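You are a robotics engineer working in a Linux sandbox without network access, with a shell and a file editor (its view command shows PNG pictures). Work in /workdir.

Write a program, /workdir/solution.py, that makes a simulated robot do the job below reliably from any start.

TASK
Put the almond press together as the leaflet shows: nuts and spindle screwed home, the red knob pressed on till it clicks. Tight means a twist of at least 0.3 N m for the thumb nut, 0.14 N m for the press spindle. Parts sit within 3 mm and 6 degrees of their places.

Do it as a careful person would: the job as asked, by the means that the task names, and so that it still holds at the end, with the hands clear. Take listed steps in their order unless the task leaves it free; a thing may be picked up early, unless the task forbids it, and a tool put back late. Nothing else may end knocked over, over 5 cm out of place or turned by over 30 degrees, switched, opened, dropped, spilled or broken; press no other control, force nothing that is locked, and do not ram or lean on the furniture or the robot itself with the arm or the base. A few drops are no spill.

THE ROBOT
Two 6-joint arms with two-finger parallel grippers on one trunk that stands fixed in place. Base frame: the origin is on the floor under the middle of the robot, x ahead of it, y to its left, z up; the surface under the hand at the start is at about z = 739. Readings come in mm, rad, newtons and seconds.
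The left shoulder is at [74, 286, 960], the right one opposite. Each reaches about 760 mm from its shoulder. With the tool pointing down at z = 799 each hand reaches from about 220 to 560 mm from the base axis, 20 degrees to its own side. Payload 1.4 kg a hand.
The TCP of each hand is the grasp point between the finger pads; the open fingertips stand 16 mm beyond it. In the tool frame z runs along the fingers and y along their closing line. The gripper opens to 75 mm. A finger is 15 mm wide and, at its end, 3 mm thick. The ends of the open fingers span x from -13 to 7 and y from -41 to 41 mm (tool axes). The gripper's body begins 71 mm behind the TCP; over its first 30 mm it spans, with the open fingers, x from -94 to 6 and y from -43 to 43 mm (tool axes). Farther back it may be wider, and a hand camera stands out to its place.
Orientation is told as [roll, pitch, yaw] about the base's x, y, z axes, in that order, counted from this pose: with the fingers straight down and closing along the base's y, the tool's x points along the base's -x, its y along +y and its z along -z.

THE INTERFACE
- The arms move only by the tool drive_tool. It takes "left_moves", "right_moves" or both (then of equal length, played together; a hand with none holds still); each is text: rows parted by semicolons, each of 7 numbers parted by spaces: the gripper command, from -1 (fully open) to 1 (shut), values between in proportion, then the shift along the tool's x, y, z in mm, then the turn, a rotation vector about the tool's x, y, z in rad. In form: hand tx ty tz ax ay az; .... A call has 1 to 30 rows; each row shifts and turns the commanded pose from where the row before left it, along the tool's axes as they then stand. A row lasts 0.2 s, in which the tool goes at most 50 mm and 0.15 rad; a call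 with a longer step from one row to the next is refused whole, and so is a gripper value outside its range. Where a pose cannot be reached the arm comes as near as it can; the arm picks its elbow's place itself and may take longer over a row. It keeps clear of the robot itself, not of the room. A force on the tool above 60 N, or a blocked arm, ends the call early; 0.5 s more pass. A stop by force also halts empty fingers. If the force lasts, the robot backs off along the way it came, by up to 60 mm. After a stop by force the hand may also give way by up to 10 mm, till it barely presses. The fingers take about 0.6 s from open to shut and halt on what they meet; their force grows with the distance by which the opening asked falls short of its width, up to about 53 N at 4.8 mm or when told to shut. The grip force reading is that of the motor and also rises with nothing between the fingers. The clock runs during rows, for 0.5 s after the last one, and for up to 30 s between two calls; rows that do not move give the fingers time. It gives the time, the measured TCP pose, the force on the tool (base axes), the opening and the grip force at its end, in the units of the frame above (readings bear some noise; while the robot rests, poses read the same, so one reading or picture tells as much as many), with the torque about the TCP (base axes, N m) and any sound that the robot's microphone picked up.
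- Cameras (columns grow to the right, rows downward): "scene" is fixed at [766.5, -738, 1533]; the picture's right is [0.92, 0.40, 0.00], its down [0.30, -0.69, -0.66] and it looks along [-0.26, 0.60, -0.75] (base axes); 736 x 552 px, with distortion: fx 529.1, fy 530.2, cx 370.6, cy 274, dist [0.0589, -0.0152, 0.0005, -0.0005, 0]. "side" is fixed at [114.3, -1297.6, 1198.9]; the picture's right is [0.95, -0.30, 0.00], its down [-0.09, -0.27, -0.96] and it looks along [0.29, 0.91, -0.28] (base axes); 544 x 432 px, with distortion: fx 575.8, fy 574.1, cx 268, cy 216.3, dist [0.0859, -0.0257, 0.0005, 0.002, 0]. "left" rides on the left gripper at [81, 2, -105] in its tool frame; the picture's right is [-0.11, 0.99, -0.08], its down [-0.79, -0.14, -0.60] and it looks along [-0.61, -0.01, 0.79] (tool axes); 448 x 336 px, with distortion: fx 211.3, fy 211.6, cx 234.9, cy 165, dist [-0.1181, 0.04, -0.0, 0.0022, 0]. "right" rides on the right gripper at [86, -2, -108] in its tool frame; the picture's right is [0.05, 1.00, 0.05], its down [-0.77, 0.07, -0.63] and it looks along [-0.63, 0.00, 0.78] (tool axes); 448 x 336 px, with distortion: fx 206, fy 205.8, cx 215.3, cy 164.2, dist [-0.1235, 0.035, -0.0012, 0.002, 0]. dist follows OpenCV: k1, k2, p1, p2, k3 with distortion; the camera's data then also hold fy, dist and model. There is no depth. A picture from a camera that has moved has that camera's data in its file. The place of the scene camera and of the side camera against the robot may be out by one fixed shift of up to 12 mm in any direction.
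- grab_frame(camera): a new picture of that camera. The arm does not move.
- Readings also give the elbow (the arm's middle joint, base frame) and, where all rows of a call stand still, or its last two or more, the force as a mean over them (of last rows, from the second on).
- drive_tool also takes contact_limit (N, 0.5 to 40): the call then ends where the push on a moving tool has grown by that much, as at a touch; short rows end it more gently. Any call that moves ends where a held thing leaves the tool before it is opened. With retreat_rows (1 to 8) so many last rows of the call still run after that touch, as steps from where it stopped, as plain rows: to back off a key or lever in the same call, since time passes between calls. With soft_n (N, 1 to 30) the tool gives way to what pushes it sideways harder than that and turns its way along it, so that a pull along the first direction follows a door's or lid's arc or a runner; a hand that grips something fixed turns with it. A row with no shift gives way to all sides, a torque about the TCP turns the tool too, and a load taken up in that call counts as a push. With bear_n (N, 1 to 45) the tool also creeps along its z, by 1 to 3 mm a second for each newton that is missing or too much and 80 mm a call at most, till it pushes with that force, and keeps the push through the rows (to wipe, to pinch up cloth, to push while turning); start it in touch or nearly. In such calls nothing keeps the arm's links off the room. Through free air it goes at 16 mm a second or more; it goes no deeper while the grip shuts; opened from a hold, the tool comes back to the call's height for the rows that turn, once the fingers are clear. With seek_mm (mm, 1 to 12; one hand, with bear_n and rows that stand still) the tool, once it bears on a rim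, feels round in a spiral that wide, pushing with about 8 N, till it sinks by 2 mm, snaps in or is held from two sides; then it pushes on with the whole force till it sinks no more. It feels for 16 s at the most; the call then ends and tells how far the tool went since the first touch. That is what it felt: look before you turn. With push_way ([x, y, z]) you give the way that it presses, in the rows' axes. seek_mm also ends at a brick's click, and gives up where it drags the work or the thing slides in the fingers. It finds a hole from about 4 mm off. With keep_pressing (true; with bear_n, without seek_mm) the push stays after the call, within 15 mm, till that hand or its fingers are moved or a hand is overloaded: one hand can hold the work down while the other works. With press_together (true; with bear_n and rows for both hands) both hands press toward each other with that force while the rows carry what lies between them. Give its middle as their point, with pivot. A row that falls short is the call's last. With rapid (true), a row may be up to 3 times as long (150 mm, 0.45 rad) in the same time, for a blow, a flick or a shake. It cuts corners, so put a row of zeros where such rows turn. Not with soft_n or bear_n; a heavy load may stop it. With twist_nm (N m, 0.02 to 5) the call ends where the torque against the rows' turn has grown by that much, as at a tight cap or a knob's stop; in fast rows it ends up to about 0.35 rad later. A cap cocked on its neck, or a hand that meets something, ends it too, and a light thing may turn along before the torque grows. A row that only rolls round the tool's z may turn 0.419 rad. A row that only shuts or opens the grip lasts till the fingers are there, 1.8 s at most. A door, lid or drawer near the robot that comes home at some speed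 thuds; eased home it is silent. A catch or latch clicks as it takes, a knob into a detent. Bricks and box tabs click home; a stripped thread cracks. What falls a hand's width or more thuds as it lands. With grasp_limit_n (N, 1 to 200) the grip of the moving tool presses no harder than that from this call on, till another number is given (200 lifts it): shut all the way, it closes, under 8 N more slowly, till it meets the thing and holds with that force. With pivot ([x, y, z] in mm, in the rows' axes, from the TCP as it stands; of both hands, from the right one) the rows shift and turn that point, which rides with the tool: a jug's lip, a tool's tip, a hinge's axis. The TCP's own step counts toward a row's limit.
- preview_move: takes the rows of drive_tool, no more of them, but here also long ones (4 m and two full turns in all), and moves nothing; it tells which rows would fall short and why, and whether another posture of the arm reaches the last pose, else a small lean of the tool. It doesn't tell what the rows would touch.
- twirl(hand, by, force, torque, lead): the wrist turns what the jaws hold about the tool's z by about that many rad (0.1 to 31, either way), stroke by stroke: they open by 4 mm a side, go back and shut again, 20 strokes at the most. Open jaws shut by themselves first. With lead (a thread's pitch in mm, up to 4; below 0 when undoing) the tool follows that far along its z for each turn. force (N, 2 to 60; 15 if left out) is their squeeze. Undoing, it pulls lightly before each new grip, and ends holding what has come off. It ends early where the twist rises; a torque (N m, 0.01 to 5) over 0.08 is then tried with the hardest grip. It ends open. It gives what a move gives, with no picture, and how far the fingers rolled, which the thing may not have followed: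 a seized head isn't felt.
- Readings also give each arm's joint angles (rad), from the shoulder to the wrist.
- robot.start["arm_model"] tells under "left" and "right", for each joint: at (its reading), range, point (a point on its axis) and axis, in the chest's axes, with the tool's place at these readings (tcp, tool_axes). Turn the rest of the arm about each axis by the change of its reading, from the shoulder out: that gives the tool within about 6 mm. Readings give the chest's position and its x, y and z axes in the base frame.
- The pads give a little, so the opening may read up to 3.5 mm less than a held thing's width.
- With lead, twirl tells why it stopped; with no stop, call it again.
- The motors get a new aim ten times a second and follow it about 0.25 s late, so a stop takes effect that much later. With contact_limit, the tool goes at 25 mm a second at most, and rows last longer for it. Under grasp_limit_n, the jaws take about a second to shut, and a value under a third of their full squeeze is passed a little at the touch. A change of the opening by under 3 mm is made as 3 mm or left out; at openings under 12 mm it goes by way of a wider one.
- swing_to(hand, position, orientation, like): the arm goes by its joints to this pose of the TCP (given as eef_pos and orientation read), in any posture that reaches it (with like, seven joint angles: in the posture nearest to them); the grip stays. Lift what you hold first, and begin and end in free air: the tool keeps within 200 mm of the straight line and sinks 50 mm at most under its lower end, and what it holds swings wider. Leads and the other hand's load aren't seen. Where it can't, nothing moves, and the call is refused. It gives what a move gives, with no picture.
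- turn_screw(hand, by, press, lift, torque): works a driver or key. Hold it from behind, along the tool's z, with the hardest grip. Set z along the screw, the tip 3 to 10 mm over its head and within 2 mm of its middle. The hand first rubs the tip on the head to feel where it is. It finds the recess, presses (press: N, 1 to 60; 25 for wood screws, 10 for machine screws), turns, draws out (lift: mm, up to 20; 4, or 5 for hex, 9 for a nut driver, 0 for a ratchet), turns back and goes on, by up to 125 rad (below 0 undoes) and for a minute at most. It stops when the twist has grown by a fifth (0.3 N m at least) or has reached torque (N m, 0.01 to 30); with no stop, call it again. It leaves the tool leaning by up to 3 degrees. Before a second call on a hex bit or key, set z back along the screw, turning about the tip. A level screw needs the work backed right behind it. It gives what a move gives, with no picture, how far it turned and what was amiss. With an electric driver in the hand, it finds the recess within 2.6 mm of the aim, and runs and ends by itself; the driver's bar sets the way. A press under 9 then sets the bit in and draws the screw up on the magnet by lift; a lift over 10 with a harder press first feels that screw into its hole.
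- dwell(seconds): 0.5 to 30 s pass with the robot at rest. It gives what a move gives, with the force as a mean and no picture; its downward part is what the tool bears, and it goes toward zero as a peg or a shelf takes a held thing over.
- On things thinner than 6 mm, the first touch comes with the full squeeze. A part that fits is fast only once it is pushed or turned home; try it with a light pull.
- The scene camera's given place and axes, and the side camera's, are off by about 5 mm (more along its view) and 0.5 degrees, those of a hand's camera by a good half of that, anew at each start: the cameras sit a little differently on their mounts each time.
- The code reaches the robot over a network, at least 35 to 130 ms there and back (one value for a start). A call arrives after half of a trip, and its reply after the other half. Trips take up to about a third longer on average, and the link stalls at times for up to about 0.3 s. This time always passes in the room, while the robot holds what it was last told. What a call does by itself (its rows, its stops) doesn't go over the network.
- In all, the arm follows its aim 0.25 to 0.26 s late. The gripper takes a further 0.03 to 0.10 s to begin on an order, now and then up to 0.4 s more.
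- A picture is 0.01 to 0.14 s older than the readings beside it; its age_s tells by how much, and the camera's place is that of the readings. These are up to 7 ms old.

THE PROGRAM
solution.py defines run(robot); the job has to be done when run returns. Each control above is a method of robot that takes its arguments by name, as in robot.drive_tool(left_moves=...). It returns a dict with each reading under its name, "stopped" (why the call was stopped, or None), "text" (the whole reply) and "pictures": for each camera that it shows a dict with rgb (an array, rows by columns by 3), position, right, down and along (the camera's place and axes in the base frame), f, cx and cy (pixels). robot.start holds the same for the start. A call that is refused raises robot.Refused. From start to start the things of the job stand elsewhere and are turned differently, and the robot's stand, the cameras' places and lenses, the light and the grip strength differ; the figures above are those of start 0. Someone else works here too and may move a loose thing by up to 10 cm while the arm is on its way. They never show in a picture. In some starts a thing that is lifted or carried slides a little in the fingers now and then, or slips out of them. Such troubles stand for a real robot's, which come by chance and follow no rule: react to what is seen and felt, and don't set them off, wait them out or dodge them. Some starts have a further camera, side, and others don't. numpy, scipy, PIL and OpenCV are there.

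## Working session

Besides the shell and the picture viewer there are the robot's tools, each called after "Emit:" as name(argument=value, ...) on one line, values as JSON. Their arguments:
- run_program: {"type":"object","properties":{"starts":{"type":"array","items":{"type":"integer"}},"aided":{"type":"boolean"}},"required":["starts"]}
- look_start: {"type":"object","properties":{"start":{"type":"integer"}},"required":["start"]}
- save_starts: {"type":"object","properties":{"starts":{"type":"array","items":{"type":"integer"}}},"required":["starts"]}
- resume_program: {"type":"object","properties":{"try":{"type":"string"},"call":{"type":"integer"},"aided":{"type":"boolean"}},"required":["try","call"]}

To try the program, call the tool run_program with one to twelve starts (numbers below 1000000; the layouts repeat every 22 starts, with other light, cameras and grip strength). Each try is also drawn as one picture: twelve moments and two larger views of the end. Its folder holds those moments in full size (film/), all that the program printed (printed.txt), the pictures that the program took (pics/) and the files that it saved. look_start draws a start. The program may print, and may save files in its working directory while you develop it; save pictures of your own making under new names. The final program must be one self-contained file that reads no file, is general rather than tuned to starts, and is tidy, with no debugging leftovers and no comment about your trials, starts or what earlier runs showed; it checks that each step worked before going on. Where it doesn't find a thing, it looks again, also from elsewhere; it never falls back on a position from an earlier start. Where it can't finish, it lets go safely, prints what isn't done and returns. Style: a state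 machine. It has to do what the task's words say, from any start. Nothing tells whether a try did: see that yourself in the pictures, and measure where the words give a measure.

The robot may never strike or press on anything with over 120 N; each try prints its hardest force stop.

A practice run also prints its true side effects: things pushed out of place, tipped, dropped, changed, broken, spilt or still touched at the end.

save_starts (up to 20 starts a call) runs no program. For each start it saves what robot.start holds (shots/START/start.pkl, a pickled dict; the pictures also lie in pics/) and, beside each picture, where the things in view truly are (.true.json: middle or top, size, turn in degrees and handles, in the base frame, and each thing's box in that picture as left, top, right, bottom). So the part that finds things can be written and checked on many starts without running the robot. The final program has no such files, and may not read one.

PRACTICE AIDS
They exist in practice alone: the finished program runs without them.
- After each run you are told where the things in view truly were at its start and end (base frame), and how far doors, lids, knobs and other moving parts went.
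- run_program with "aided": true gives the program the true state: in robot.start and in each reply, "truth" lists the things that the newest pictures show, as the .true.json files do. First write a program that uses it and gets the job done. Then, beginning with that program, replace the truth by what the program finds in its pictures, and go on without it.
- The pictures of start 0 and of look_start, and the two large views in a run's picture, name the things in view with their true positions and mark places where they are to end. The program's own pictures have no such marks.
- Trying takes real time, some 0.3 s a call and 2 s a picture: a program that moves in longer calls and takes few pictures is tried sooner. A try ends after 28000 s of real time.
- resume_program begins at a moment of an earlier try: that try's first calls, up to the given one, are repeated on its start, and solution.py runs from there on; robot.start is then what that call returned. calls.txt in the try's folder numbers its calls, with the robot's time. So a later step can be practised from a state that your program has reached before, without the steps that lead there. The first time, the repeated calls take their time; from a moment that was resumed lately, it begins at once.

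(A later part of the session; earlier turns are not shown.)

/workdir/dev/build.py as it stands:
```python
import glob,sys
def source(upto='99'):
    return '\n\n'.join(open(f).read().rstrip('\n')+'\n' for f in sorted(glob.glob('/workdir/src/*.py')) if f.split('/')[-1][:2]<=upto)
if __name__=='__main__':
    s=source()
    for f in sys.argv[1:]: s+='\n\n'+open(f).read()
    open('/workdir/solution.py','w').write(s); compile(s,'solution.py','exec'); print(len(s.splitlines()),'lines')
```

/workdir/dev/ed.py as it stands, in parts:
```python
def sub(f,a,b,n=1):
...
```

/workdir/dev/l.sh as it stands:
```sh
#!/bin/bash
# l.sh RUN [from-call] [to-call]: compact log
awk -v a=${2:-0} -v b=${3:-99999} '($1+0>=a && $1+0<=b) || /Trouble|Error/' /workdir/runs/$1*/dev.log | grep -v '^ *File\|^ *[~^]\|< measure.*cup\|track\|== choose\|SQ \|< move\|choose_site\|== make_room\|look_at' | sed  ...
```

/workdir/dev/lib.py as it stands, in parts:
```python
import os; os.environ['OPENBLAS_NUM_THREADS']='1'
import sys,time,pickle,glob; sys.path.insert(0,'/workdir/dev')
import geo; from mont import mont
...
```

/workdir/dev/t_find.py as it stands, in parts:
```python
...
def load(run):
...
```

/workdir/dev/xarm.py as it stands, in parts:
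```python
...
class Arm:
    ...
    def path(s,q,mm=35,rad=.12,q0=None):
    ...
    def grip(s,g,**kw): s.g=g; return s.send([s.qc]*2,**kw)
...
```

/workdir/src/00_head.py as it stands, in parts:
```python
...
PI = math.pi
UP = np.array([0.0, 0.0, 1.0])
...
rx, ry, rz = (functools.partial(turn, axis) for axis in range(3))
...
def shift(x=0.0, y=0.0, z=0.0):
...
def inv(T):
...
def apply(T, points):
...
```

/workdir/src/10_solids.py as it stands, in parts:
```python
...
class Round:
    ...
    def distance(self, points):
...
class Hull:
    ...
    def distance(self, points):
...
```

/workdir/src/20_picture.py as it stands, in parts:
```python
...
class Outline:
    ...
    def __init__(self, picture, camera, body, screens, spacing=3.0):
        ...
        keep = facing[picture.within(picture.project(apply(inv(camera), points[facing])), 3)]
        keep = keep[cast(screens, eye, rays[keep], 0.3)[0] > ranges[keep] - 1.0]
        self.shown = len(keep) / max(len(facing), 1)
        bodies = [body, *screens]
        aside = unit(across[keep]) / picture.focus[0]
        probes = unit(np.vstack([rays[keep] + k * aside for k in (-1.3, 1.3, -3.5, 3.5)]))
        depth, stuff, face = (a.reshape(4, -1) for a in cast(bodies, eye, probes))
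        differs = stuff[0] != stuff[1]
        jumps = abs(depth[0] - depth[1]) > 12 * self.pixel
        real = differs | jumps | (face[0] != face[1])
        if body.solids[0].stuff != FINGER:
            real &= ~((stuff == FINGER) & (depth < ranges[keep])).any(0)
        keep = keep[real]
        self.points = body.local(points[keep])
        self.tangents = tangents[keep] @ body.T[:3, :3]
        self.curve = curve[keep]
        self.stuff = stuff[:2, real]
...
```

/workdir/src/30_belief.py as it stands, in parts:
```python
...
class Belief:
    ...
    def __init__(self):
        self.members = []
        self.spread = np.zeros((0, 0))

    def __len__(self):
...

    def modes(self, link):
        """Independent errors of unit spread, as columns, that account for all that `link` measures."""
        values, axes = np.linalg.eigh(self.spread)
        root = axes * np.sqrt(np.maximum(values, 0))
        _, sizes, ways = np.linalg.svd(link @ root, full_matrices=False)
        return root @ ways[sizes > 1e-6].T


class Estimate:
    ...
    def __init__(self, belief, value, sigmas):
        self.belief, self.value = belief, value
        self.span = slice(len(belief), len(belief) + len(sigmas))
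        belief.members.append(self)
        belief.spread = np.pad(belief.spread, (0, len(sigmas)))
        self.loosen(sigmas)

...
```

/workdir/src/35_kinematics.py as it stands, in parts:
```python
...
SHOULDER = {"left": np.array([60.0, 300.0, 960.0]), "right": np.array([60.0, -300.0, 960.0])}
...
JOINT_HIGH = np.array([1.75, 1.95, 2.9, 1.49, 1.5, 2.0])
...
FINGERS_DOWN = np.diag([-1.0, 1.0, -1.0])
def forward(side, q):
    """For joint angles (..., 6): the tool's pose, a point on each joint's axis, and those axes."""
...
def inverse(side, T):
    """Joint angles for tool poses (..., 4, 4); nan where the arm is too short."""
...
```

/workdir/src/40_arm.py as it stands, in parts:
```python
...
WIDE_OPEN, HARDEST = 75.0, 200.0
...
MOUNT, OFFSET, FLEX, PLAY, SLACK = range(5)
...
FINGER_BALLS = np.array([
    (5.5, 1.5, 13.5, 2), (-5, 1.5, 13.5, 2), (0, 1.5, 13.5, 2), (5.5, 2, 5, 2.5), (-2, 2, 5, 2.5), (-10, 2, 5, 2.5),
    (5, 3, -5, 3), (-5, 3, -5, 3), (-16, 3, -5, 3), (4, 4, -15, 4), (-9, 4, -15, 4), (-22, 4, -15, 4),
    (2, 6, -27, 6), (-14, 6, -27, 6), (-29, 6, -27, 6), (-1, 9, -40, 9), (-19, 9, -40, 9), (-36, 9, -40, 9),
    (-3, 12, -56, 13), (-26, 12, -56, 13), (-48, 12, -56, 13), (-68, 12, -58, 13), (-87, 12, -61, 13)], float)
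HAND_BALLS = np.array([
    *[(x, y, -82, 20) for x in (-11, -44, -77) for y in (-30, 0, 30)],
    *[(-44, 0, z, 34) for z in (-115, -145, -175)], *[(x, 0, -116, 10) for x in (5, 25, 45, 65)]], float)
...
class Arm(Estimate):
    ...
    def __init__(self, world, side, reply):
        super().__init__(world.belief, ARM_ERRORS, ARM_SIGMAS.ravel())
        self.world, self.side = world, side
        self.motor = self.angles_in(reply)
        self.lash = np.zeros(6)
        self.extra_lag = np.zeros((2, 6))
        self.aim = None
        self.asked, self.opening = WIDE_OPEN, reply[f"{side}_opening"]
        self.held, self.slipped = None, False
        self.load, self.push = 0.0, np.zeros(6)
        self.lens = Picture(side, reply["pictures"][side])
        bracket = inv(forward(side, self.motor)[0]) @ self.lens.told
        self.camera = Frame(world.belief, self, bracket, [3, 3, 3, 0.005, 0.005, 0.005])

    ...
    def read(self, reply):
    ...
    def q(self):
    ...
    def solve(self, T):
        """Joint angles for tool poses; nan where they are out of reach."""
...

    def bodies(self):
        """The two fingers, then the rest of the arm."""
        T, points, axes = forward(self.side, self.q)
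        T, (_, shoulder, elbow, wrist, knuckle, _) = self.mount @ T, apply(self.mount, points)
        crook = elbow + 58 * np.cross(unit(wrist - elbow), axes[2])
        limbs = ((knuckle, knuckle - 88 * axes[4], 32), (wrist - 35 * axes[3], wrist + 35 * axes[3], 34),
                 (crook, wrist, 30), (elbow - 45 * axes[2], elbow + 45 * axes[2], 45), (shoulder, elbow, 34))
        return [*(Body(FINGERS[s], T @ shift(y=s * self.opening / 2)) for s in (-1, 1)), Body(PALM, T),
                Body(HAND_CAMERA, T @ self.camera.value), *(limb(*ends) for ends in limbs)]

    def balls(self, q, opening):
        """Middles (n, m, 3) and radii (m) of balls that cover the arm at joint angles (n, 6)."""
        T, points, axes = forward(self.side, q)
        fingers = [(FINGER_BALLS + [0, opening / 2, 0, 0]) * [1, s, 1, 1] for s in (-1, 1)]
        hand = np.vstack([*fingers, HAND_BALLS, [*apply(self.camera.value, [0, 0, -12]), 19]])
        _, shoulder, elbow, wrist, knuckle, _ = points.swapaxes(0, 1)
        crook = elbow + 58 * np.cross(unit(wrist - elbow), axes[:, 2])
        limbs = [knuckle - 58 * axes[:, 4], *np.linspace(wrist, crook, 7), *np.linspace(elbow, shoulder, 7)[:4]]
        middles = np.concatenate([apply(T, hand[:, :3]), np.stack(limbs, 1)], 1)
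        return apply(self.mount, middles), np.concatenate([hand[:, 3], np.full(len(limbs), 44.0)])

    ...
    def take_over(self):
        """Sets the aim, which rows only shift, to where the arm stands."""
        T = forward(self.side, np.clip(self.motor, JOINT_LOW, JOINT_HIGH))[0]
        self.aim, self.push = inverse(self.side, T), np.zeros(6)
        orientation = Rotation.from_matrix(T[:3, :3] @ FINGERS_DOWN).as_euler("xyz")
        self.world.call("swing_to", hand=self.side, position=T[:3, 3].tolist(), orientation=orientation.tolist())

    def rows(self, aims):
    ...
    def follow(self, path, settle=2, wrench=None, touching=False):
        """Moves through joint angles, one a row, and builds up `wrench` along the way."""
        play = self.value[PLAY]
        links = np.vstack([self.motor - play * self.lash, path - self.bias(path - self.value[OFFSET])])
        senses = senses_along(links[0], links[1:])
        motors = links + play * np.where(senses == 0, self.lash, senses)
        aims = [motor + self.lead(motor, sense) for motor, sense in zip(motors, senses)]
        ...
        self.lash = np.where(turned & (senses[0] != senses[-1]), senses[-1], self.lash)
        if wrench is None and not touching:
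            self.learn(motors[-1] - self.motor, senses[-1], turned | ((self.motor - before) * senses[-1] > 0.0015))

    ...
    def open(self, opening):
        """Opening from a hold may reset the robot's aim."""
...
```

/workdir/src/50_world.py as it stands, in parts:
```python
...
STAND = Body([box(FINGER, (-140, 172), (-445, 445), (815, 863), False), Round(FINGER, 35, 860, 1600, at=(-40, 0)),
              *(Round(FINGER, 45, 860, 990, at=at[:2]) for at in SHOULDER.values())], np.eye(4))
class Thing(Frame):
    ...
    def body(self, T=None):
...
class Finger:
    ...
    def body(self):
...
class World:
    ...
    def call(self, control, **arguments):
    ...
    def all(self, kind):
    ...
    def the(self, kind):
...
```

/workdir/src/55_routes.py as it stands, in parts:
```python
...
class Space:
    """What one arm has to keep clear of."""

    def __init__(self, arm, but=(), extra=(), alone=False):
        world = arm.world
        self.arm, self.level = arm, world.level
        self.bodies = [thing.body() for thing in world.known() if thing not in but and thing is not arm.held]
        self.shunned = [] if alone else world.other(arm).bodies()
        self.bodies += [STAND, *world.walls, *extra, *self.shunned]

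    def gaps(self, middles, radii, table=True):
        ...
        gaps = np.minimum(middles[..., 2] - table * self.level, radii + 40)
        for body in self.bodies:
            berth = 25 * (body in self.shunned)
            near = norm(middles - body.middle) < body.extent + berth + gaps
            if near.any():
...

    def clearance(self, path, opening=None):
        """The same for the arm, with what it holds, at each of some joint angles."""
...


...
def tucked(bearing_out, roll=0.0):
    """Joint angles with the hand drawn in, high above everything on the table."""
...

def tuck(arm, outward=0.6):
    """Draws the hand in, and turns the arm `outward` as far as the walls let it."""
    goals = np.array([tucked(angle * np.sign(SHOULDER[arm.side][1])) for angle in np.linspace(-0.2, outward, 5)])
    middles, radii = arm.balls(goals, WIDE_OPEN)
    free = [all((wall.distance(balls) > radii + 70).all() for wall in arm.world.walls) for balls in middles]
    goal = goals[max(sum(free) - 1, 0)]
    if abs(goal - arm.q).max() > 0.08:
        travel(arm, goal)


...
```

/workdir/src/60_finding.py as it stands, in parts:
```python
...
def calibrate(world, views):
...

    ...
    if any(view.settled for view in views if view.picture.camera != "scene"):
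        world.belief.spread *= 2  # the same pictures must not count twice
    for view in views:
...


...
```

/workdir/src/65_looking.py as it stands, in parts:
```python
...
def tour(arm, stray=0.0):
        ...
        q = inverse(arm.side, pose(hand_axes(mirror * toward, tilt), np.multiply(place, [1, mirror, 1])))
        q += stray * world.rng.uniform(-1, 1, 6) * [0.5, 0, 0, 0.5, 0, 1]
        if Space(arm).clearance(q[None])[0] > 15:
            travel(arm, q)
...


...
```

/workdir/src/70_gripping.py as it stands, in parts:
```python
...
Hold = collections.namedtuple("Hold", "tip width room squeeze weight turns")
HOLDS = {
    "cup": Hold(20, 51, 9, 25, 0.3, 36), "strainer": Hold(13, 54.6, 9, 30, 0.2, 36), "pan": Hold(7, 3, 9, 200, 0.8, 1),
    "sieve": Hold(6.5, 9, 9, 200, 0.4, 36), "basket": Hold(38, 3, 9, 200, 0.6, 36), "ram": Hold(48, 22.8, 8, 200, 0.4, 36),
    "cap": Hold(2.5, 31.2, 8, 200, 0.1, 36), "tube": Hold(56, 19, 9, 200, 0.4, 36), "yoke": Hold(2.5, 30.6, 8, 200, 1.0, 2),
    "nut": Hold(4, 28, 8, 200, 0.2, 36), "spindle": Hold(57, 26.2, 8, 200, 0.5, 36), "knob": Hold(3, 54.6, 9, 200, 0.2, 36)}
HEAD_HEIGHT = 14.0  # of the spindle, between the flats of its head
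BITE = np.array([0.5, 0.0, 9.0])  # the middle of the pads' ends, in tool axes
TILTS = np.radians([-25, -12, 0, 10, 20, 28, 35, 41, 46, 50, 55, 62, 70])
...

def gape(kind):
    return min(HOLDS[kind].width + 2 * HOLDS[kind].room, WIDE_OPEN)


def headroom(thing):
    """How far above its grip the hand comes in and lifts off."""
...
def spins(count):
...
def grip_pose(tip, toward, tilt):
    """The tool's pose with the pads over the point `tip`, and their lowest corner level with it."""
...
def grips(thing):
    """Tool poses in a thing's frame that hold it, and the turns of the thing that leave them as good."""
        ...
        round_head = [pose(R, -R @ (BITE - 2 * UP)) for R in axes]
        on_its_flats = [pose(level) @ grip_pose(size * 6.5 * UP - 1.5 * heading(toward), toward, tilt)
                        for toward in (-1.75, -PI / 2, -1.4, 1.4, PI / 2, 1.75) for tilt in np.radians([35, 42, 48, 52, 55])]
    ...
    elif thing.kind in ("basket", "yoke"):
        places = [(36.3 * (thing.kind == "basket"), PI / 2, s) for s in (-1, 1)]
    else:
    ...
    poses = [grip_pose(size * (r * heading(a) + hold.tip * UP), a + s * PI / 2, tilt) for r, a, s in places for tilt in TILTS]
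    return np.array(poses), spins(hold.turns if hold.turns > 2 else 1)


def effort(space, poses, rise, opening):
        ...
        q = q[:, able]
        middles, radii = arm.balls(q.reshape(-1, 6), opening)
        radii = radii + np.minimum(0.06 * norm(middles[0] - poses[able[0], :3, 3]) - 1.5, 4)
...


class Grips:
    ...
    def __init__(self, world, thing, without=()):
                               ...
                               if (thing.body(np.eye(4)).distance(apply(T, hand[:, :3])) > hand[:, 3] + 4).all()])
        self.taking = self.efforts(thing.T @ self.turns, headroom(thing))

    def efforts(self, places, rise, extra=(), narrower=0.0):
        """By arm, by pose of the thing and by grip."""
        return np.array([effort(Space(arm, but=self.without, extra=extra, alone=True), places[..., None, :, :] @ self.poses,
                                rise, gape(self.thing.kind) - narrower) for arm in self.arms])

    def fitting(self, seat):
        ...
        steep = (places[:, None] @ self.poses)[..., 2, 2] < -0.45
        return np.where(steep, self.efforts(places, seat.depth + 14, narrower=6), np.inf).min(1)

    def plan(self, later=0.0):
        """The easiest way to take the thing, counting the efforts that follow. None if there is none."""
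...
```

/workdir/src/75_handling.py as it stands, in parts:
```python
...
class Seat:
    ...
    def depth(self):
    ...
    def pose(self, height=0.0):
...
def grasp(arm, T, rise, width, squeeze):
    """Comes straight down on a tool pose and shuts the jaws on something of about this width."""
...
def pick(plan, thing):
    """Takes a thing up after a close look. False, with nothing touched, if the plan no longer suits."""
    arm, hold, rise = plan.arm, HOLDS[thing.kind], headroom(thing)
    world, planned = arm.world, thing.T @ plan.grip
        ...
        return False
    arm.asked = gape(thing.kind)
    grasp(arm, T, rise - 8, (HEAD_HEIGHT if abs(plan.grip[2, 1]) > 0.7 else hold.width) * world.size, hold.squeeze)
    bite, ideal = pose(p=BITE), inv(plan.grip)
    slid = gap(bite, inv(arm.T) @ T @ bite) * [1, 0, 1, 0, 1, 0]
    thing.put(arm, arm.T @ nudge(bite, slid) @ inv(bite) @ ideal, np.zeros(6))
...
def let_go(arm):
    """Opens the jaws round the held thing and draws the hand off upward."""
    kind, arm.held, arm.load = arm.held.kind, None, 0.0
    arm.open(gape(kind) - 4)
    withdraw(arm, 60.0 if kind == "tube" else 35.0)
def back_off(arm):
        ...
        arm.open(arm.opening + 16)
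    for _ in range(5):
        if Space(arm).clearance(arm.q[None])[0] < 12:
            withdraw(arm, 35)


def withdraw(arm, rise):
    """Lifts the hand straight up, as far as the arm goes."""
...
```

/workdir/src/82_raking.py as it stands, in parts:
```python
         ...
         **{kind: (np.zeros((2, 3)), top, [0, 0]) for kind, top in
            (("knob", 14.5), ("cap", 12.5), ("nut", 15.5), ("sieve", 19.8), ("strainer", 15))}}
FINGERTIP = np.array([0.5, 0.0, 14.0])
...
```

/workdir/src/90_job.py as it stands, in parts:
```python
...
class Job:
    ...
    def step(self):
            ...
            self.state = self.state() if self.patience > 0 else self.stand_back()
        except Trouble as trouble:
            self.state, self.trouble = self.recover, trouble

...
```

```bash
cd /workdir && cat > /tmp/e.py <<'EOF'
import sys; sys.path.insert(0,'/workdir/dev')
from ed import sub
# belief
sub('src/30_belief.py','''        self.spread = np.zeros((0, 0))
''','''        self.spread, self.first_sigmas = np.zeros((0, 0)), np.zeros(0)
''')
sub('src/30_belief.py','''    def modes(self, link):''','''    def fade(self):
        """Halves the weight of all that has been measured."""
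        known = np.flatnonzero(self.first_sigmas)
        rows = 2 * self.spread[known]
        self.spread = 2 * self.spread - rows.T @ np.linalg.solve(rows[:, known] + 2 * np.diag(self.first_sigmas[known] ** 2), rows)

    def modes(self, link):''')
sub('src/30_belief.py','''        belief.spread = np.pad(belief.spread, (0, len(sigmas)))
''','''        belief.spread, belief.first_sigmas = np.pad(belief.spread, (0, len(sigmas))), np.append(belief.first_sigmas, sigmas)
''')
sub('src/60_finding.py','world.belief.spread *= 2  #','world.belief.fade()  #')
sub('src/65_looking.py','''        q += stray * world.rng.uniform(-1, 1, 6) * [0.5, 0, 0, 0.5, 0, 1]
''','''        q = np.minimum(q + stray * world.rng.uniform(-1, 1, 6) * [0.5, 0, 0, 0.5, 0, 1], JOINT_HIGH + arm.value[OFFSET] - 0.02)
''')
sub('src/20_picture.py','jumps = abs(depth[0] - depth[1]) > 12 * self.pixel','jumps = depth[:2].max(0) > depth[:2].min(0) + 12 * self.pixel')
# arm
sub('src/40_arm.py','''    def bodies(self):
        """The two fingers, then the rest of the arm."""
        T, points, axes = forward(self.side, self.q)''','''    def bodies(self, q=None):
        """The two fingers, then the rest of the arm, as they stand or at other joint angles."""
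        T, points, axes = forward(self.side, self.q if q is None else q)''')
sub('src/40_arm.py','''        """Middles (n, m, 3) and radii (m) of balls that cover the arm at joint angles (n, 6)."""
        T, points, axes = forward(self.side, q)
        fingers = [(FINGER_BALLS + [0, opening / 2, 0, 0]) * [1, s, 1, 1] for s in (-1, 1)]
        hand = np.vstack([*fingers, HAND_BALLS, [*apply(self.camera.value, [0, 0, -12]), 19]])
''','''        """Middles (n, m, 3) and radii (m) of balls that cover the arm at joint angles (n, 6) and one or n openings."""
        T, points, axes = forward(self.side, q)
        hand = np.vstack([FINGER_BALLS * [1, -1, 1, 1], FINGER_BALLS, HAND_BALLS, [*apply(self.camera.value, [0, 0, -12]), 19]])
        parting = np.outer(np.repeat([-0.5, 0.5, 0], [len(FINGER_BALLS), len(FINGER_BALLS), len(HAND_BALLS) + 1]), [0, 1, 0])
''')
sub('src/40_arm.py','''np.concatenate([apply(T, hand[:, :3]), np.stack(limbs, 1)], 1)''','''np.concatenate([apply(T, hand[:, :3] + np.multiply.outer(opening, parting)), np.stack(limbs, 1)], 1)''')
sub('src/40_arm.py','''        self.aim = None
''','''        self.aim, self.adrift = None, False
''')
sub('src/40_arm.py','''        """Sets the aim, which rows only shift, to where the arm stands."""''','''        """Sets the aim, which rows only shift, to where the arm stands. Close to the robot's body that has to wait."""''')
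sub('src/40_arm.py','''        self.aim, self.push = inverse(self.side, T), np.zeros(6)
        orientation = Rotation.from_matrix(T[:3, :3] @ FINGERS_DOWN).as_euler("xyz")
        self.world.call("swing_to", hand=self.side, position=T[:3, 3].tolist(), orientation=orientation.tolist())
''','''        self.aim, self.push, self.adrift = inverse(self.side, T), np.zeros(6), True
        orientation = Rotation.from_matrix(T[:3, :3] @ FINGERS_DOWN).as_euler("xyz")
        with contextlib.suppress(Trouble):
            self.world.call("swing_to", hand=self.side, position=T[:3, 3].tolist(), orientation=orientation.tolist())
            self.adrift = False
''')
sub('src/40_arm.py','''        if wrench is None and not touching:
''','''        if self.adrift:
            self.take_over()
        elif wrench is None and not touching:
''')
# routes
sub('src/55_routes.py','''    """What one arm has to keep clear of."""

    def __init__(self, arm, but=(), extra=(), alone=False):
        world = arm.world
        self.arm, self.level = arm, world.level
        self.bodies = [thing.body() for thing in world.known() if thing not in but and thing is not arm.held]
        self.shunned = [] if alone else world.other(arm).bodies()
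        self.bodies += [STAND, *world.walls, *extra, *self.shunned]
''','''    """What one arm has to keep clear of, now or (`alone`) once the other has made way."""

    def __init__(self, arm, but=(), extra=(), alone=False):
        world, other = arm.world, arm.world.other(arm)
        self.arm, self.level = arm, world.level
        things = [thing.body() for thing in world.known() if thing not in but and thing is not arm.held]
        self.berths = {**dict.fromkeys([*things, *world.walls, *extra], 0), STAND: 12,
                       **dict.fromkeys(other.bodies(parked(other) if alone else None), 25)}
''')
sub('src/55_routes.py','''        for body in self.bodies:
            berth = 25 * (body in self.shunned)
''','''        for body, berth in self.berths.items():
''')
sub('src/55_routes.py','''def tuck(arm, outward=0.6):
    """Draws the hand in, and turns the arm `outward` as far as the walls let it."""
    goals = np.array([tucked(angle * np.sign(SHOULDER[arm.side][1])) for angle in np.linspace(-0.2, outward, 5)])
    middles, radii = arm.balls(goals, WIDE_OPEN)
    free = [all((wall.distance(balls) > radii + 70).all() for wall in arm.world.walls) for balls in middles]
    goal = goals[max(sum(free) - 1, 0)]
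    if abs(goal - arm.q).max() > 0.08:
''','''def parked(arm, outward=0.6):
    """Joint angles with the hand drawn in, and the arm turned `outward` as far as the walls let it."""
    goals = np.array([tucked(angle * np.sign(SHOULDER[arm.side][1])) for angle in np.linspace(-0.2, outward, 5)])
    middles, radii = arm.balls(goals, WIDE_OPEN)
    free = [all((wall.distance(balls) > radii + 70).all() for wall in arm.world.walls) for balls in middles]
    return goals[max(sum(free) - 1, 0)]


def tuck(arm, outward=0.6):
    goal = parked(arm, outward)
    if abs(goal - arm.q).max() > 0.08:
''')
# gripping
sub('src/70_gripping.py','''HEAD_HEIGHT = 14.0  # of the spindle, between the flats of its head
''','''# What lies too far off for that is fetched by the flats of its head, or aslant by the near side of its rim.
FAR_HOLDS = {"spindle": Hold(6.5, 14, 14, 200, 0.5, 1), "strainer": Hold(14.5, 3.3, 10, 200, 0.2, 36),
             "cup": Hold(25, 4, 10, 200, 0.3, 36), "basket": Hold(45, 3, 10, 200, 0.6, 36)}
RIM_RADII = {"strainer": 25.6, "cup": 23.3, "basket": 36.3}
''')
sub('src/70_gripping.py','''def gape(kind):
    return min(HOLDS[kind].width + 2 * HOLDS[kind].room, WIDE_OPEN)
''','''def gape(hold):
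    return min(hold.width + 2 * hold.room, WIDE_OPEN)


def hold_for(thing, grip):
    """In the usual hold the jaws close square to the thing's axis."""
    return (HOLDS if abs(grip[2, 1]) < 0.1 else FAR_HOLDS)[thing.kind]


def slanted(grip, angle):
    """A grip that is rocked about the pads' ends, which raises one jaw above the other."""
    return grip @ pose(rx(angle), BITE) @ pose(p=-BITE)
''')
sub('src/70_gripping.py','''grip_pose(size * 6.5 * UP - 1.5''','''grip_pose(size * FAR_HOLDS["spindle"].tip * UP - 1.5''')
sub('src/70_gripping.py','''places = [(36.3 * (thing.kind == "basket"), PI / 2, s) for s in (-1, 1)]''','''places = [(RIM_RADII.get(thing.kind, 0), PI / 2, s) for s in (-1, 1)]''')
sub('src/70_gripping.py','''    return np.array(poses), spins(hold.turns if hold.turns > 2 else 1)
''','''    if thing.kind in RIM_RADII:
        rim = size * np.array([RIM_RADII[thing.kind], 0, FAR_HOLDS[thing.kind].tip])
        poses += [slanted(grip_pose(rim, s * PI / 2, 0), -s * slant) for s in (-1, 1) for slant in (0.25, 0.4, 0.5, 0.6)]
    return np.array(poses), spins(hold.turns if hold.turns > 2 else 1)
''')
sub('src/70_gripping.py','''arm.balls(q.reshape(-1, 6), opening)''','''arm.balls(q.reshape(-1, 6), np.tile(np.broadcast_to(opening, shape).ravel()[able], 3))''')
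sub('src/70_gripping.py','''        self.taking = self.efforts(thing.T @ self.turns, headroom(thing))
''','''        holds = [hold_for(thing, T) for T in self.poses]
        self.gapes, self.usual = np.array(list(map(gape, holds))), np.array([hold is HOLDS[thing.kind] for hold in holds])
        self.taking = self.efforts(thing.T @ self.turns, headroom(thing)) + 4 * ~self.usual
''')
sub('src/70_gripping.py','rise, gape(self.thing.kind) - narrower)','rise, self.gapes - narrower)')
sub('src/70_gripping.py','return np.where(steep, self','return np.where(steep & self.usual, self')
# handling
sub('src/75_handling.py','arm, hold, rise = plan.arm, HOLDS[thing.kind], headroom(thing)','arm, hold, rise = plan.arm, hold_for(thing, plan.grip), headroom(thing)')
sub('src/75_handling.py','''    arm.asked = gape(thing.kind)
    grasp(arm, T, rise - 8, (HEAD_HEIGHT if abs(plan.grip[2, 1]) > 0.7 else hold.width) * world.size, hold.squeeze)
    bite, ideal = pose(p=BITE), inv(plan.grip)
''','''    arm.asked = gape(hold)
    grasp(arm, T, rise - 8, hold.width * world.size, hold.squeeze)
    bite, ideal = pose(p=BITE), inv(slanted(plan.grip, math.asin(plan.grip[2, 1]) * (thing.kind in RIM_RADII)))
''')
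sub('src/75_handling.py','''    kind, arm.held, arm.load = arm.held.kind, None, 0.0
    arm.open(gape(kind) - 4)''','''    kind, arm.held, arm.load = arm.held.kind, None, 0.0
    arm.open(arm.opening + 2 * HOLDS[kind].room - 2)''')
sub('src/75_handling.py','''    for _ in range(5):
        if Space(arm).clearance(arm.q[None])[0] < 12:
            withdraw(arm, 35)
''','''    for _ in range(5):
        here, above = Space(arm).clearance(np.array([arm.q, arm.solve(shift(z=35) @ arm.T)]))
        if here < 12 and not above < min(here, 0) - 8:
            withdraw(arm, 35)
''')
sub('src/82_raking.py','''("sieve", 19.8), ("strainer", 15))''','''("sieve", 19.8))''')
sub('src/90_job.py','except Trouble as trouble:\n            self.state','except (Trouble, ValueError) as trouble:\n            self.state')
EOF
python3 /tmp/e.py; grep -n "\.bodies\b" src/*.py dev/plot.py | grep -v "bodies(" ; cat > /tmp/a.py <<'EOF'
exec(open('/workdir/dev/lib.py').read())
w=pickle.load(open(f'/workdir/cache/d16.pkl','rb'))[0]
t=w.the('strainer'); P,_=grips(t)
for T in P[-8:]: print(T[:3,2],T[:3,1],apply(T,BITE),'->',slanted(T,math.asin(T[2,1]))[:3,2])
EOF
python3 /tmp/a.py; K=strainer,sieve timeout 550 python3 dev/t_plan.py 16 104 7 95
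```

```text
[-0.25 -0.   -0.97] [ 0.97  0.   -0.25] [25.37  0.   20.07] -> [ 0.  0. -1.]
[-0.39 -0.   -0.92] [ 0.92  0.   -0.39] [25.37  0.   20.07] -> [-0. -0. -1.]
[-0.48 -0.   -0.88] [ 0.88  0.   -0.48] [25.37  0.   20.07] -> [-0. -0. -1.]
[-0.56 -0.   -0.83] [ 0.83  0.   -0.56] [25.37  0.   20.07] -> [-0. -0. -1.]
[-0.25  0.   -0.97] [-0.97  0.    0.25] [25.37  0.   20.07] -> [ 0. -0. -1.]
[-0.39  0.   -0.92] [-0.92  0.    0.39] [25.37  0.   20.07] -> [-0.  0. -1.]
[-0.48  0.   -0.88] [-0.88  0.    0.48] [25.37  0.   20.07] -> [-0.  0. -1.]
[-0.56  0.   -0.83] [-0.83  0.    0.56] [25.37  0.   20.07] -> [-0.  0. -1.]
16 11s ~cup ~ram site [ 365. -140.] l7:4.8 r34:3.1 r7:4.6 cup: strainer:>r34/5.5>r10/0.6 pan: sieve:r10/0.5 basket: ram: cap: tube: tube: yoke: nut: nut: spindle: knob:
104 11s ~cup ~ram site [ 365. -140.] l7:4.7 r34:3.3 r7:4.6 cup: strainer:>r34/5.5>r10/0.6 pan: sieve:r10/0.5 basket: ram: cap: tube: tube: yoke: nut: nut: spindle: knob:
7 6s ~pan ~nut site [ 365. -125.] l34:3.1 l7:4.8 r34:3.9 r7:4.2 cup: strainer:l10/0.7 pan: sieve:r25/1.9 basket: ram: cap: tube: tube: yoke: nut: nut: spindle: knob:
95 6s ~pan ~nut site [ 365. -125.] l34:3.1 l7:4.8 r34:3.9 r7:4.2 cup: strainer:r10/0.7 pan: sieve:r25/2.5 basket: ram: cap: tube: tube: yoke: nut: nut: spindle: knob:
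```

```bash
cd /workdir && rm -f ck/*.pkl && touch ck/.keep && python3 dev/build.py dev/x_job.py
```

```text
2614 lines
```

Emit:
run_program(starts=[126,117,110,112], aided=true)

```text
start 126: the program ran to its end; ended at 2554 s after 1477 calls; force stops 0; side effects: none; picture: runs/027_start126/film.png
truly, at the start (base frame, mm): press base middle [533.0, -104.0, 843.0], turned -76.0 degrees; catch cup middle [339.0, -213.0, 762.0], turned -146.0 degrees; cup strainer middle [701.0, -493.0, 756.0], turned -57.0 degrees; drip pan middle [591.0, 132.0, 755.0], turned 168.0 degrees; sieve plate middle [429.0, -580.0, 754.0], turned 39.0 degrees; pulp basket middle [502.0, 282.0, 773.0], turned 153.0 degrees; press ram middle [340.0, -86.0, 776.0], turned -36.0 degrees; thrust cap middle [532.0, -548.0, 751.0], turned -59.0 degrees; press yoke middle [425.0, -329.0, 754.0], turned 144.0 degrees; spacer tube middle [548.0, -358.0, 799.0], turned 128.0 degrees; spacer tube middle [564.0, -417.0, 799.0], turned 51.0 degrees; press spindle middle [620.0, -274.0, 755.0], turned 47.0 degrees; press knob middle [301.0, 236.0, 752.0], turned -40.0 degrees; thumb nut middle [487.0, -503.0, 752.0], turned 7.0 degrees; thumb nut middle [387.0, 19.0, 752.0], turned 125.0 degrees; spindle holder middle [564.0, -417.0, 758.0], turned -75.0 degrees
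truly, at the end (base frame, mm): press base middle [358.0, -138.0, 843.0], turned -74.0 degrees; catch cup middle [299.0, -155.0, 783.0], turned -84.0 degrees; cup strainer middle [711.0, -543.0, 756.0], turned -57.0 degrees; drip pan middle [591.0, 132.0, 755.0], turned 168.0 degrees; sieve plate middle [429.0, -580.0, 754.0], turned 39.0 degrees; pulp basket middle [502.0, 282.0, 773.0], turned 153.0 degrees; press ram middle [315.0, 124.0, 776.0], turned -35.0 degrees; thrust cap middle [532.0, -548.0, 751.0], turned -59.0 degrees; press yoke middle [425.0, -329.0, 754.0], turned 144.0 degrees; spacer tube middle [548.0, -358.0, 799.0], turned 128.0 degrees; spacer tube middle [564.0, -417.0, 799.0], turned 51.0 degrees; press spindle middle [620.0, -274.0, 755.0], turned 47.0 degrees; press knob middle [301.0, 236.0, 752.0], turned -40.0 degrees; thumb nut middle [487.0, -503.0, 752.0], turned 7.0 degrees; thumb nut middle [387.0, 19.0, 752.0], turned 125.0 degrees; spindle holder middle [564.0, -417.0, 758.0], turned -75.0 degrees
Not fitted: strainer, pan, sieve, basket, ram, cap, tube, tube, yoke, nut, nut, spindle, knob. Last trouble: the strainer is out of reach.

start 117: the program ran to its end; ended at 1463 s after 709 calls; force stops 0; side effects: none; picture: runs/027_start117/film.png
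truly, at the start (base frame, mm): press base middle [422.0, -145.0, 843.0], turned -152.0 degrees; catch cup middle [316.0, 21.0, 758.0], turned 145.0 degrees; cup strainer middle [301.0, 95.0, 752.0], turned 62.0 degrees; drip pan middle [461.0, 81.0, 751.0], turned -180.0 degrees; sieve plate middle [235.0, 239.0, 750.0], turned -132.0 degrees; pulp basket middle [585.0, 23.0, 769.0], turned -44.0 degrees; press ram middle [426.0, 276.0, 773.0], turned -153.0 degrees; thrust cap middle [412.0, -545.0, 746.0], turned 127.0 degrees; press yoke middle [392.0, -416.0, 750.0], turned -154.0 degrees; spacer tube middle [596.0, -303.0, 797.0], turned -83.0 degrees; spacer tube middle [585.0, -367.0, 797.0], turned 131.0 degrees; press spindle middle [708.0, -236.0, 751.0], turned 52.0 degrees; press knob middle [763.0, -310.0, 747.0], turned 25.0 degrees; thumb nut middle [265.0, -177.0, 748.0], turned -162.0 degrees; thumb nut middle [303.0, -346.0, 748.0], turned -73.0 degrees; spindle holder middle [585.0, -367.0, 754.0], turned -100.0 degrees
truly, at the end (base frame, mm): press base middle [448.0, -103.0, 843.0], turned -163.0 degrees; catch cup middle [430.0, -43.0, 780.0], turned 124.0 degrees; cup strainer middle [431.0, -43.0, 796.0], turned 49.0 degrees; drip pan middle [453.0, -119.0, 826.0], turned -164.0 degrees; sieve plate middle [459.0, -138.0, 828.0], turned -135.0 degrees; pulp basket middle [459.0, -138.0, 853.0], turned -60.0 degrees; press ram middle [458.0, -139.0, 857.0], turned 139.0 degrees; thrust cap middle [458.0, -139.0, 889.0], turned 174.0 degrees; press yoke middle [458.0, -137.0, 929.0], turned -163.0 degrees; spacer tube middle [385.0, -158.0, 866.0], turned -75.0 degrees; spacer tube middle [533.0, -113.0, 866.0], turned 159.0 degrees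; press spindle middle [708.0, -236.0, 751.0], turned 52.0 degrees; press knob middle [763.0, -310.0, 747.0], turned 25.0 degrees; thumb nut middle [532.0, -114.0, 941.0], turned 18.0 degrees; thumb nut middle [303.0, -346.0, 748.0], turned -73.0 degrees; spindle holder middle [583.0, -366.0, 754.0], turned -100.0 degrees
Not fitted: nut, spindle, knob. Last trouble: the base is not to be seen.

start 110: the program ran to its end; ended at 804 s after 399 calls; force stops 0; side effects: none; picture: runs/027_start110/film.png
truly, at the start (base frame, mm): press base middle [476.0, -94.0, 839.0], turned -166.0 degrees; catch cup middle [309.0, -40.0, 757.0], turned 131.0 degrees; cup strainer middle [254.0, 220.0, 752.0], turned -147.0 degrees; drip pan middle [413.0, 134.0, 751.0], turned -70.0 degrees; sieve plate middle [290.0, 366.0, 749.0], turned 52.0 degrees; pulp basket middle [429.0, 373.0, 768.0], turned -8.0 degrees; press ram middle [589.0, 248.0, 772.0], turned -91.0 degrees; thrust cap middle [691.0, -434.0, 746.0], turned -46.0 degrees; press yoke middle [465.0, -355.0, 749.0], turned -73.0 degrees; spacer tube middle [585.0, -302.0, 794.0], turned -168.0 degrees; spacer tube middle [590.0, -365.0, 794.0], turned -8.0 degrees; press spindle middle [643.0, -161.0, 750.0], turned -49.0 degrees; press knob middle [372.0, -398.0, 747.0], turned 142.0 degrees; thumb nut middle [377.0, -314.0, 747.0], turned 87.0 degrees; thumb nut middle [576.0, -518.0, 747.0], turned 36.0 degrees
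truly, at the end (base frame, mm): press base middle [347.0, -108.0, 839.0], turned -151.0 degrees; cup strainer middle [318.0, -57.0, 794.0], turned -147.0 degrees; drip pan middle [354.0, -122.0, 823.0], turned -150.0 degrees; pulp basket middle [363.0, -139.0, 849.0], turned -34.0 degrees; press ram middle [363.0, -140.0, 853.0], turned -132.0 degrees; thrust cap middle [691.0, -434.0, 746.0], turned -46.0 degrees; press yoke middle [465.0, -355.0, 749.0], turned -73.0 degrees; spacer tube middle [585.0, -302.0, 794.0], turned -168.0 degrees; spacer tube middle [590.0, -365.0, 794.0], turned -8.0 degrees; press spindle middle [643.0, -161.0, 750.0], turned -50.0 degrees; press knob middle [372.0, -398.0, 747.0], turned 142.0 degrees; thumb nut middle [377.0, -314.0, 747.0], turned 87.0 degrees; thumb nut middle [576.0, -518.0, 747.0], turned 36.0 degrees
Not fitted: ram, cap, tube, tube, yoke, nut, nut, spindle, knob. Last trouble: the ram is not to be seen.

start 112: the program ran to its end; ended at 1720 s after 808 calls; force stops 0; side effects: none; picture: runs/027_start112/film.png
truly, at the start (base frame, mm): press base middle [475.0, -108.0, 839.0], turned 172.0 degrees; catch cup middle [389.0, 57.0, 761.0], turned 80.0 degrees; cup strainer middle [420.0, -354.0, 755.0], turned 169.0 degrees; drip pan middle [568.0, 121.0, 754.0], turned -88.0 degrees; sieve plate middle [530.0, -548.0, 753.0], turned -9.0 degrees; pulp basket middle [519.0, 394.0, 771.0], turned -90.0 degrees; press ram middle [434.0, 264.0, 774.0], turned -9.0 degrees; thrust cap middle [404.0, -435.0, 749.0], turned -39.0 degrees; press yoke middle [505.0, -384.0, 753.0], turned -89.0 degrees; spacer tube middle [567.0, -352.0, 796.0], turned -137.0 degrees; spacer tube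 middle [572.0, -412.0, 796.0], turned -29.0 degrees; press spindle middle [657.0, -290.0, 753.0], turned 155.0 degrees; press knob middle [343.0, -477.0, 750.0], turned 59.0 degrees; thumb nut middle [308.0, 344.0, 751.0], turned -178.0 degrees; thumb nut middle [363.0, 133.0, 751.0], turned -94.0 degrees; spindle holder middle [572.0, -412.0, 757.0], turned -85.0 degrees
truly, at the end (base frame, mm): press base middle [368.0, -106.0, 839.0], turned -176.0 degrees; catch cup middle [365.0, -48.0, 781.0], turned 114.0 degrees; cup strainer middle [365.0, -49.0, 796.0], turned -107.0 degrees; drip pan middle [369.0, -121.0, 824.0], turned -175.0 degrees; sieve plate middle [370.0, -140.0, 826.0], turned 95.0 degrees; pulp basket middle [369.0, -140.0, 849.0], turned -134.0 degrees; press ram middle [369.0, -141.0, 852.0], turned -55.0 degrees; thrust cap middle [370.0, -141.0, 882.0], turned -15.0 degrees; press yoke middle [370.0, -139.0, 920.0], turned 4.0 degrees; spacer tube middle [299.0, -143.0, 861.0], turned -99.0 degrees; spacer tube middle [443.0, -134.0, 861.0], turned -9.0 degrees; press spindle middle [370.0, -139.0, 930.0], turned -74.0 degrees; press knob middle [370.0, -139.0, 966.0], turned 113.0 degrees; thumb nut middle [298.0, -143.0, 931.0], turned -42.0 degrees; thumb nut middle [443.0, -133.0, 931.0], turned 135.0 degrees
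```

```bash
cd /workdir; for r in 126 117 110 112; do echo "#### $r"; grep "TROUBLE" runs/027_start$r/dev.log | cut -c1-130 | awk '{k=$0; sub(/^ *[0-9]+ +[0-9]+/,"",k); if(k!=p) print; p=k}' | head -14; done; dev/l.sh 027_start126 115 200 | grep -v "weed\|> search" | cut -c1-200 | head -40
```

```text
#### 126
 282   520 > recover TROUBLE the cup does not go in
1328  2168 > recover TROUBLE the strainer is out of reach
1426  2430 > recover TROUBLE the jaws shut to 8.8 mm, not to 3
1439  2460 > recover TROUBLE the strainer is out of reach
#### 117
 582  1163 > recover TROUBLE the jaws shut to 0.0 mm, not to 35
#### 110
#### 112
 115 245 < line_up off [-2.6 -0.3] h 9.0 F [-2.2 2.7 4. ]
 116 248 < dip off [-10.6 -4.9] h 5.0 F [-4.3 -0.3 9.3]
 125 259 < watch off [0.1 -2.9] h 10.4 F [-1.3 -2.9 13.4] cup lean 0.4 | relerr [-1.6 -0.1 0.2] tilt 2
 130 270 < line_up off [0.4 -2. ] h 10.9 F [-1.7 -2.6 6.4]
 131 273 < dip off [-9.5 -7.7] h 5.3 F [-3.5 -2.2 12.4]
 140 284 < watch off [-5.4 -3.3] h 6.9 F [-2. -0.5 -1.7] cup lean 0.9 | relerr [-0.6 -0.5 0.7] tilt 3
 145 295 < line_up off [-5.8 -3.6] h 6.7 F [-4.3 -1.6 5.2]
 146 298 < dip off [-10.1 -6.2] h 4.5 F [-6. -1.4 12.1]
 155 309 < watch off [-4.4 -0.3] h 8.9 F [-2.1 -1.2 9. ] cup lean 1.2 | relerr [-1.6 -0.3 0.7] tilt 3
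 160 319 < line_up off [-3.8 -0.4] h 9.0 F [-3.3 -0.8 2.7]
 161 322 < dip off [-11.9 -5. ] h 5.6 F [-4.4 -1.4 9.8]
 170 333 < watch off [-5.4 -1.1] h 7.6 F [-6.1 -0.8 1.6] cup lean 0.8 | relerr [-0.6 -0.4 0.4] tilt 3
 175 344 < line_up off [-5.2 -1.4] h 7.8 F [-3. 1.3 2.3]
 176 346 < dip off [-10.3 -4.2] h 4.7 F [-6.8 -1.1 10.4]
 185 357 < watch off [-3.7 -4.1] h 9.0 F [-3.1 2.9 5.7] cup lean 1.3 | relerr [-0.8 -0.3 0.8] tilt 3
 190 368 < line_up off [-3.7 -4. ] h 9.1 F [-3.2 -0.1 3.9]
 191 371 < dip off [-11.7 -8.8] h 5.7 F [-4.7 -0.7 8.6]
 200 383 < watch off [-5. -0.2] h 8.2 F [1.6 -1.4 -1.3] cup lean 0.8 | relerr [-1.3 -0.4 -0.1] tilt 3
```

```bash
cd /workdir && awk '$1>=84 && $1<=131' runs/027_start126/dev.log | grep -v "track\|measure" | cut -c1-200; echo ...; awk '$1>=278' runs/027_start126/dev.log | grep  "== \(take\|put_aside\|fit\|check\|tick\|pull\)\|grasp\|inspect\|TROUBLE" | cut -c1-150 | head -50
```

```text
  88   194 < still_there (True, 'base at [ 352. -140.  741.] lean 0.0 | relerr [-5.2 -2.5 -3.4] tilt 0 yaw -74.0/-74', 'size 0.990 level 740.4')
  88   194 == make_room base (ck 87) cpu 28
  88   194 < choose_site (array([ 351.8, -140.5]), [])
  88   194 == choose base (ck 87) cpu 28
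  88   194 == take cup (ck 87) cpu 28
  90   201 < still_there (True, 'cup at [ 399. -452.  739.] lean 0.0 | relerr [-1.9 -1.1 -1.5] tilt 0 yaw -149.0/-3', 'size 0.990 level 740.3')
  92   205  < move [ 0.6 -0.8  0.1 -0.   0.1 -0. ]
  93   207 < grasp right miss [ 1.4 -0.9  2.1] open 48.6 tilt 0 q [-0.4  0.8  1.5  0.8  0.  -0. ] F [-0.9 -0.7  3.1] M [-0.06, 0.04, -0.08]
  94   210 == fit cup (ck 94) cpu 29
  95   210 < still_there (True, 'base at [ 350. -141.  741.] lean 0.0 | relerr [-6.6 -2.8 -3.4] tilt 0 yaw -74.0/-74', 'size 0.990 level 740.3')
  98   220 < carry cup at [ 287. -159.  779.] lean 0.8 | relerr [-1.5  0.4  0.3] tilt 0 yaw -101.0/46 q [0.5 0.4 2.  0.7 0.  0.1]
  99   225 < look_at (True, 'dist 361')
 102   225 < watch off [-5.8 -1.4] h 17.8 F [-5.1 -3.5  1.5] M [0.01, 0.17, 0.03] cup at [ 287. -159.  779.] lean 1.1 | relerr [-1.7  0.3  0.5] tilt 0 yaw -101.0/46
 107   235 < move [ 2.5  0.3 -0.9 -0.1 -0.7 -0. ]
 110   235 < watch off [-3.6 -0.3] h 8.4 F [-5.9 -0.4  8.5] M [-0.19, -0.64, -0.02] cup at [ 290. -158.  770.] lean 0.7 | relerr [-0.9  0.5  0.2] tilt 2 yaw -101.0/46
 115   245 < line_up off [-2.6 -0.3] h 9.0 F [-2.2  2.7  4. ] M [-0.01, -0.26, -0.11]
 116   248 < dip off [-10.6  -4.9] h 5.0 F [-4.3 -0.3  9.3] M [0.11, -0.26, -0.05]
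 122   259 < move [ 0.9  2.1 -2.7  0.5 -0.1 -0. ]
 125   259 < watch off [ 0.1 -2.9] h 10.4 F [-1.3 -2.9 13.4] M [-0.1, -0.53, -0.04] cup at [ 293. -160.  772.] lean 0.4 | relerr [-1.6 -0.1  0.2] tilt 2 yaw -101.0/46
 130   270 < line_up off [ 0.4 -2. ] h 10.9 F [-1.7 -2.6  6.4] M [-0.21, -0.3, 0.06]
 131   273 < dip off [-9.5 -7.7] h 5.3 F [-3.5 -2.2 12.4] M [-0.11, -0.54, 0.04]
...
 282   520 > recover TROUBLE the cup does not go in
 285   525 == fit cup (ck 285) cpu 36
 472   828 > recover TROUBLE the cup does not go in
 477   837 == put_aside cup (ck 477) cpu 44
 485   852 == take cup (ck 484) cpu 45
 491   865 < grasp right miss [0.8 0.8 1.5] open 49.0 tilt 0 q [-0.3  0.7  1.8  0.7  0.  -0.1] F [-0.2 -0.1  4.6] M [0.09, 0.0, 0.03]
 492   868 == fit cup (ck 492) cpu 45
 628  1074 > recover TROUBLE the cup does not go in
 631  1078 == fit cup (ck 631) cpu 52
 776  1295 > recover TROUBLE the cup does not go in
 780  1302 == put_aside cup (ck 780) cpu 59
 789  1320 == take cup (ck 788) cpu 60
 795  1335 < grasp right miss [-1.  -0.5  0.2] open 50.0 tilt 0 q [-0.3  0.7  1.8  0.7  0.   0. ] F [ 2.7 -1.7  5.3] M [-0.11, 0.11, 0.09]
 796  1338 == fit cup (ck 796) cpu 61
 946  1572 > recover TROUBLE the cup does not go in
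 950  1578 == fit cup (ck 950) cpu 68
1108  1822 > recover TROUBLE the cup does not go in
1112  1828 == put_aside cup (ck 1112) cpu 75
1121  1846 == take cup (ck 1120) cpu 77
1127  1861 < grasp right miss [ 0.3 -1.1  0.6] open 49.6 tilt 0 q [-0.4  0.8  1.5  0.8  0.   0. ] F [ 1.9 -0.6  4.1] M [-0.11, 0.16, 0.08]
1128  1863 == fit cup (ck 1128) cpu 77
1253  2048 > recover TROUBLE the cup does not go in
1257  2055 == fit cup (ck 1257) cpu 84
1313  2130 == check cup (ck 1313) cpu 88
1316  2130 < inspect (True, np.True_, 'miss', array([-1.3, -0.2,  0.3, -0.2, -0.7, -0. ]), 'cup at [ 292. -157.  762.] lean 0.7 | relerr [0.1 0.4 0.1]
1316  2130 == tick_off cup (ck 1313) cpu 88
1317  2130 == take strainer (ck 1313) cpu 92
1328  2168 > recover TROUBLE the strainer is out of reach
1336  2189 > recover TROUBLE the strainer is out of reach
1344  2210 > recover TROUBLE the strainer is out of reach
1352  2231 > recover TROUBLE the strainer is out of reach
1360  2253 > recover TROUBLE the strainer is out of reach
1368  2274 > recover TROUBLE the strainer is out of reach
1376  2296 > recover TROUBLE the strainer is out of reach
1384  2319 > recover TROUBLE the strainer is out of reach
1392  2339 > recover TROUBLE the strainer is out of reach
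1400  2359 > recover TROUBLE the strainer is out of reach
1408  2381 > recover TROUBLE the strainer is out of reach
1416  2404 == take strainer (ck 1415) cpu 160
1426  2430 > recover TROUBLE the jaws shut to 8.8 mm, not to 3
1439  2460 > recover TROUBLE the strainer is out of reach
1447  2483 > recover TROUBLE the strainer is out of reach
1455  2503 > recover TROUBLE the strainer is out of reach
1463  2524 > recover TROUBLE the strainer is out of reach
```

```bash
cd /workdir && ls runs/027_start126/ov01[012]* ; cat dev/m.py; python3 - <<'EOF'
import cv2,numpy as np,glob
ims=[]
for f in ['ov0110_left.jpg','ov0125_left.jpg','ov0109_scene.jpg','ov0108_right.jpg']:
    im=cv2.imread('/workdir/runs/027_start126/'+f); h,w=im.shape[:2]
    if 'right' in f: c=cv2.resize(im,(600,450))
    else:
        cx,cy=(w//2,h//2) if 'left' in f else (700,560)
        c=cv2.resize(im[cy-150:cy+150,cx-200:cx+200],(600,450),interpolation=cv2.INTER_CUBIC)
    ims.append(c)
cv2.imwrite('/workdir/v/a.png',np.vstack([np.hstack(ims[:2]),np.hstack(ims[2:])]))
EOF
```

```text
runs/027_start126/ov0100_right.jpg
runs/027_start126/ov0101_scene.jpg
runs/027_start126/ov0102_left.jpg
runs/027_start126/ov0108_right.jpg
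runs/027_start126/ov0109_scene.jpg
runs/027_start126/ov0110_left.jpg
runs/027_start126/ov0123_right.jpg
runs/027_start126/ov0124_scene.jpg
runs/027_start126/ov0125_left.jpg
"""m.py RUN cols scale n1 n2 ... : montage of overlays"""
import sys,glob,cv2; sys.path.insert(0,'/workdir/dev'); from mont import mont
run=glob.glob('/workdir/runs/%s*'%sys.argv[1])[0]; fs=[f for n in sys.argv[4:] for k in (range(int(n.split('-')[0]),int(n.split('-')[-1])+1)) for f in glob.glob('%s/ov%04d_*'%(run,k))]
mont([cv2.imread(f)[...,::-1][:672,:896] if 'scene' not in f else cv2.imread(f)[...,::-1][200:872,250:1146] for f in fs],int(sys.argv[2]),'/workdir/v/a.png',float(sys.argv[3]),[f.split('/')[-1] for f in fs])
```

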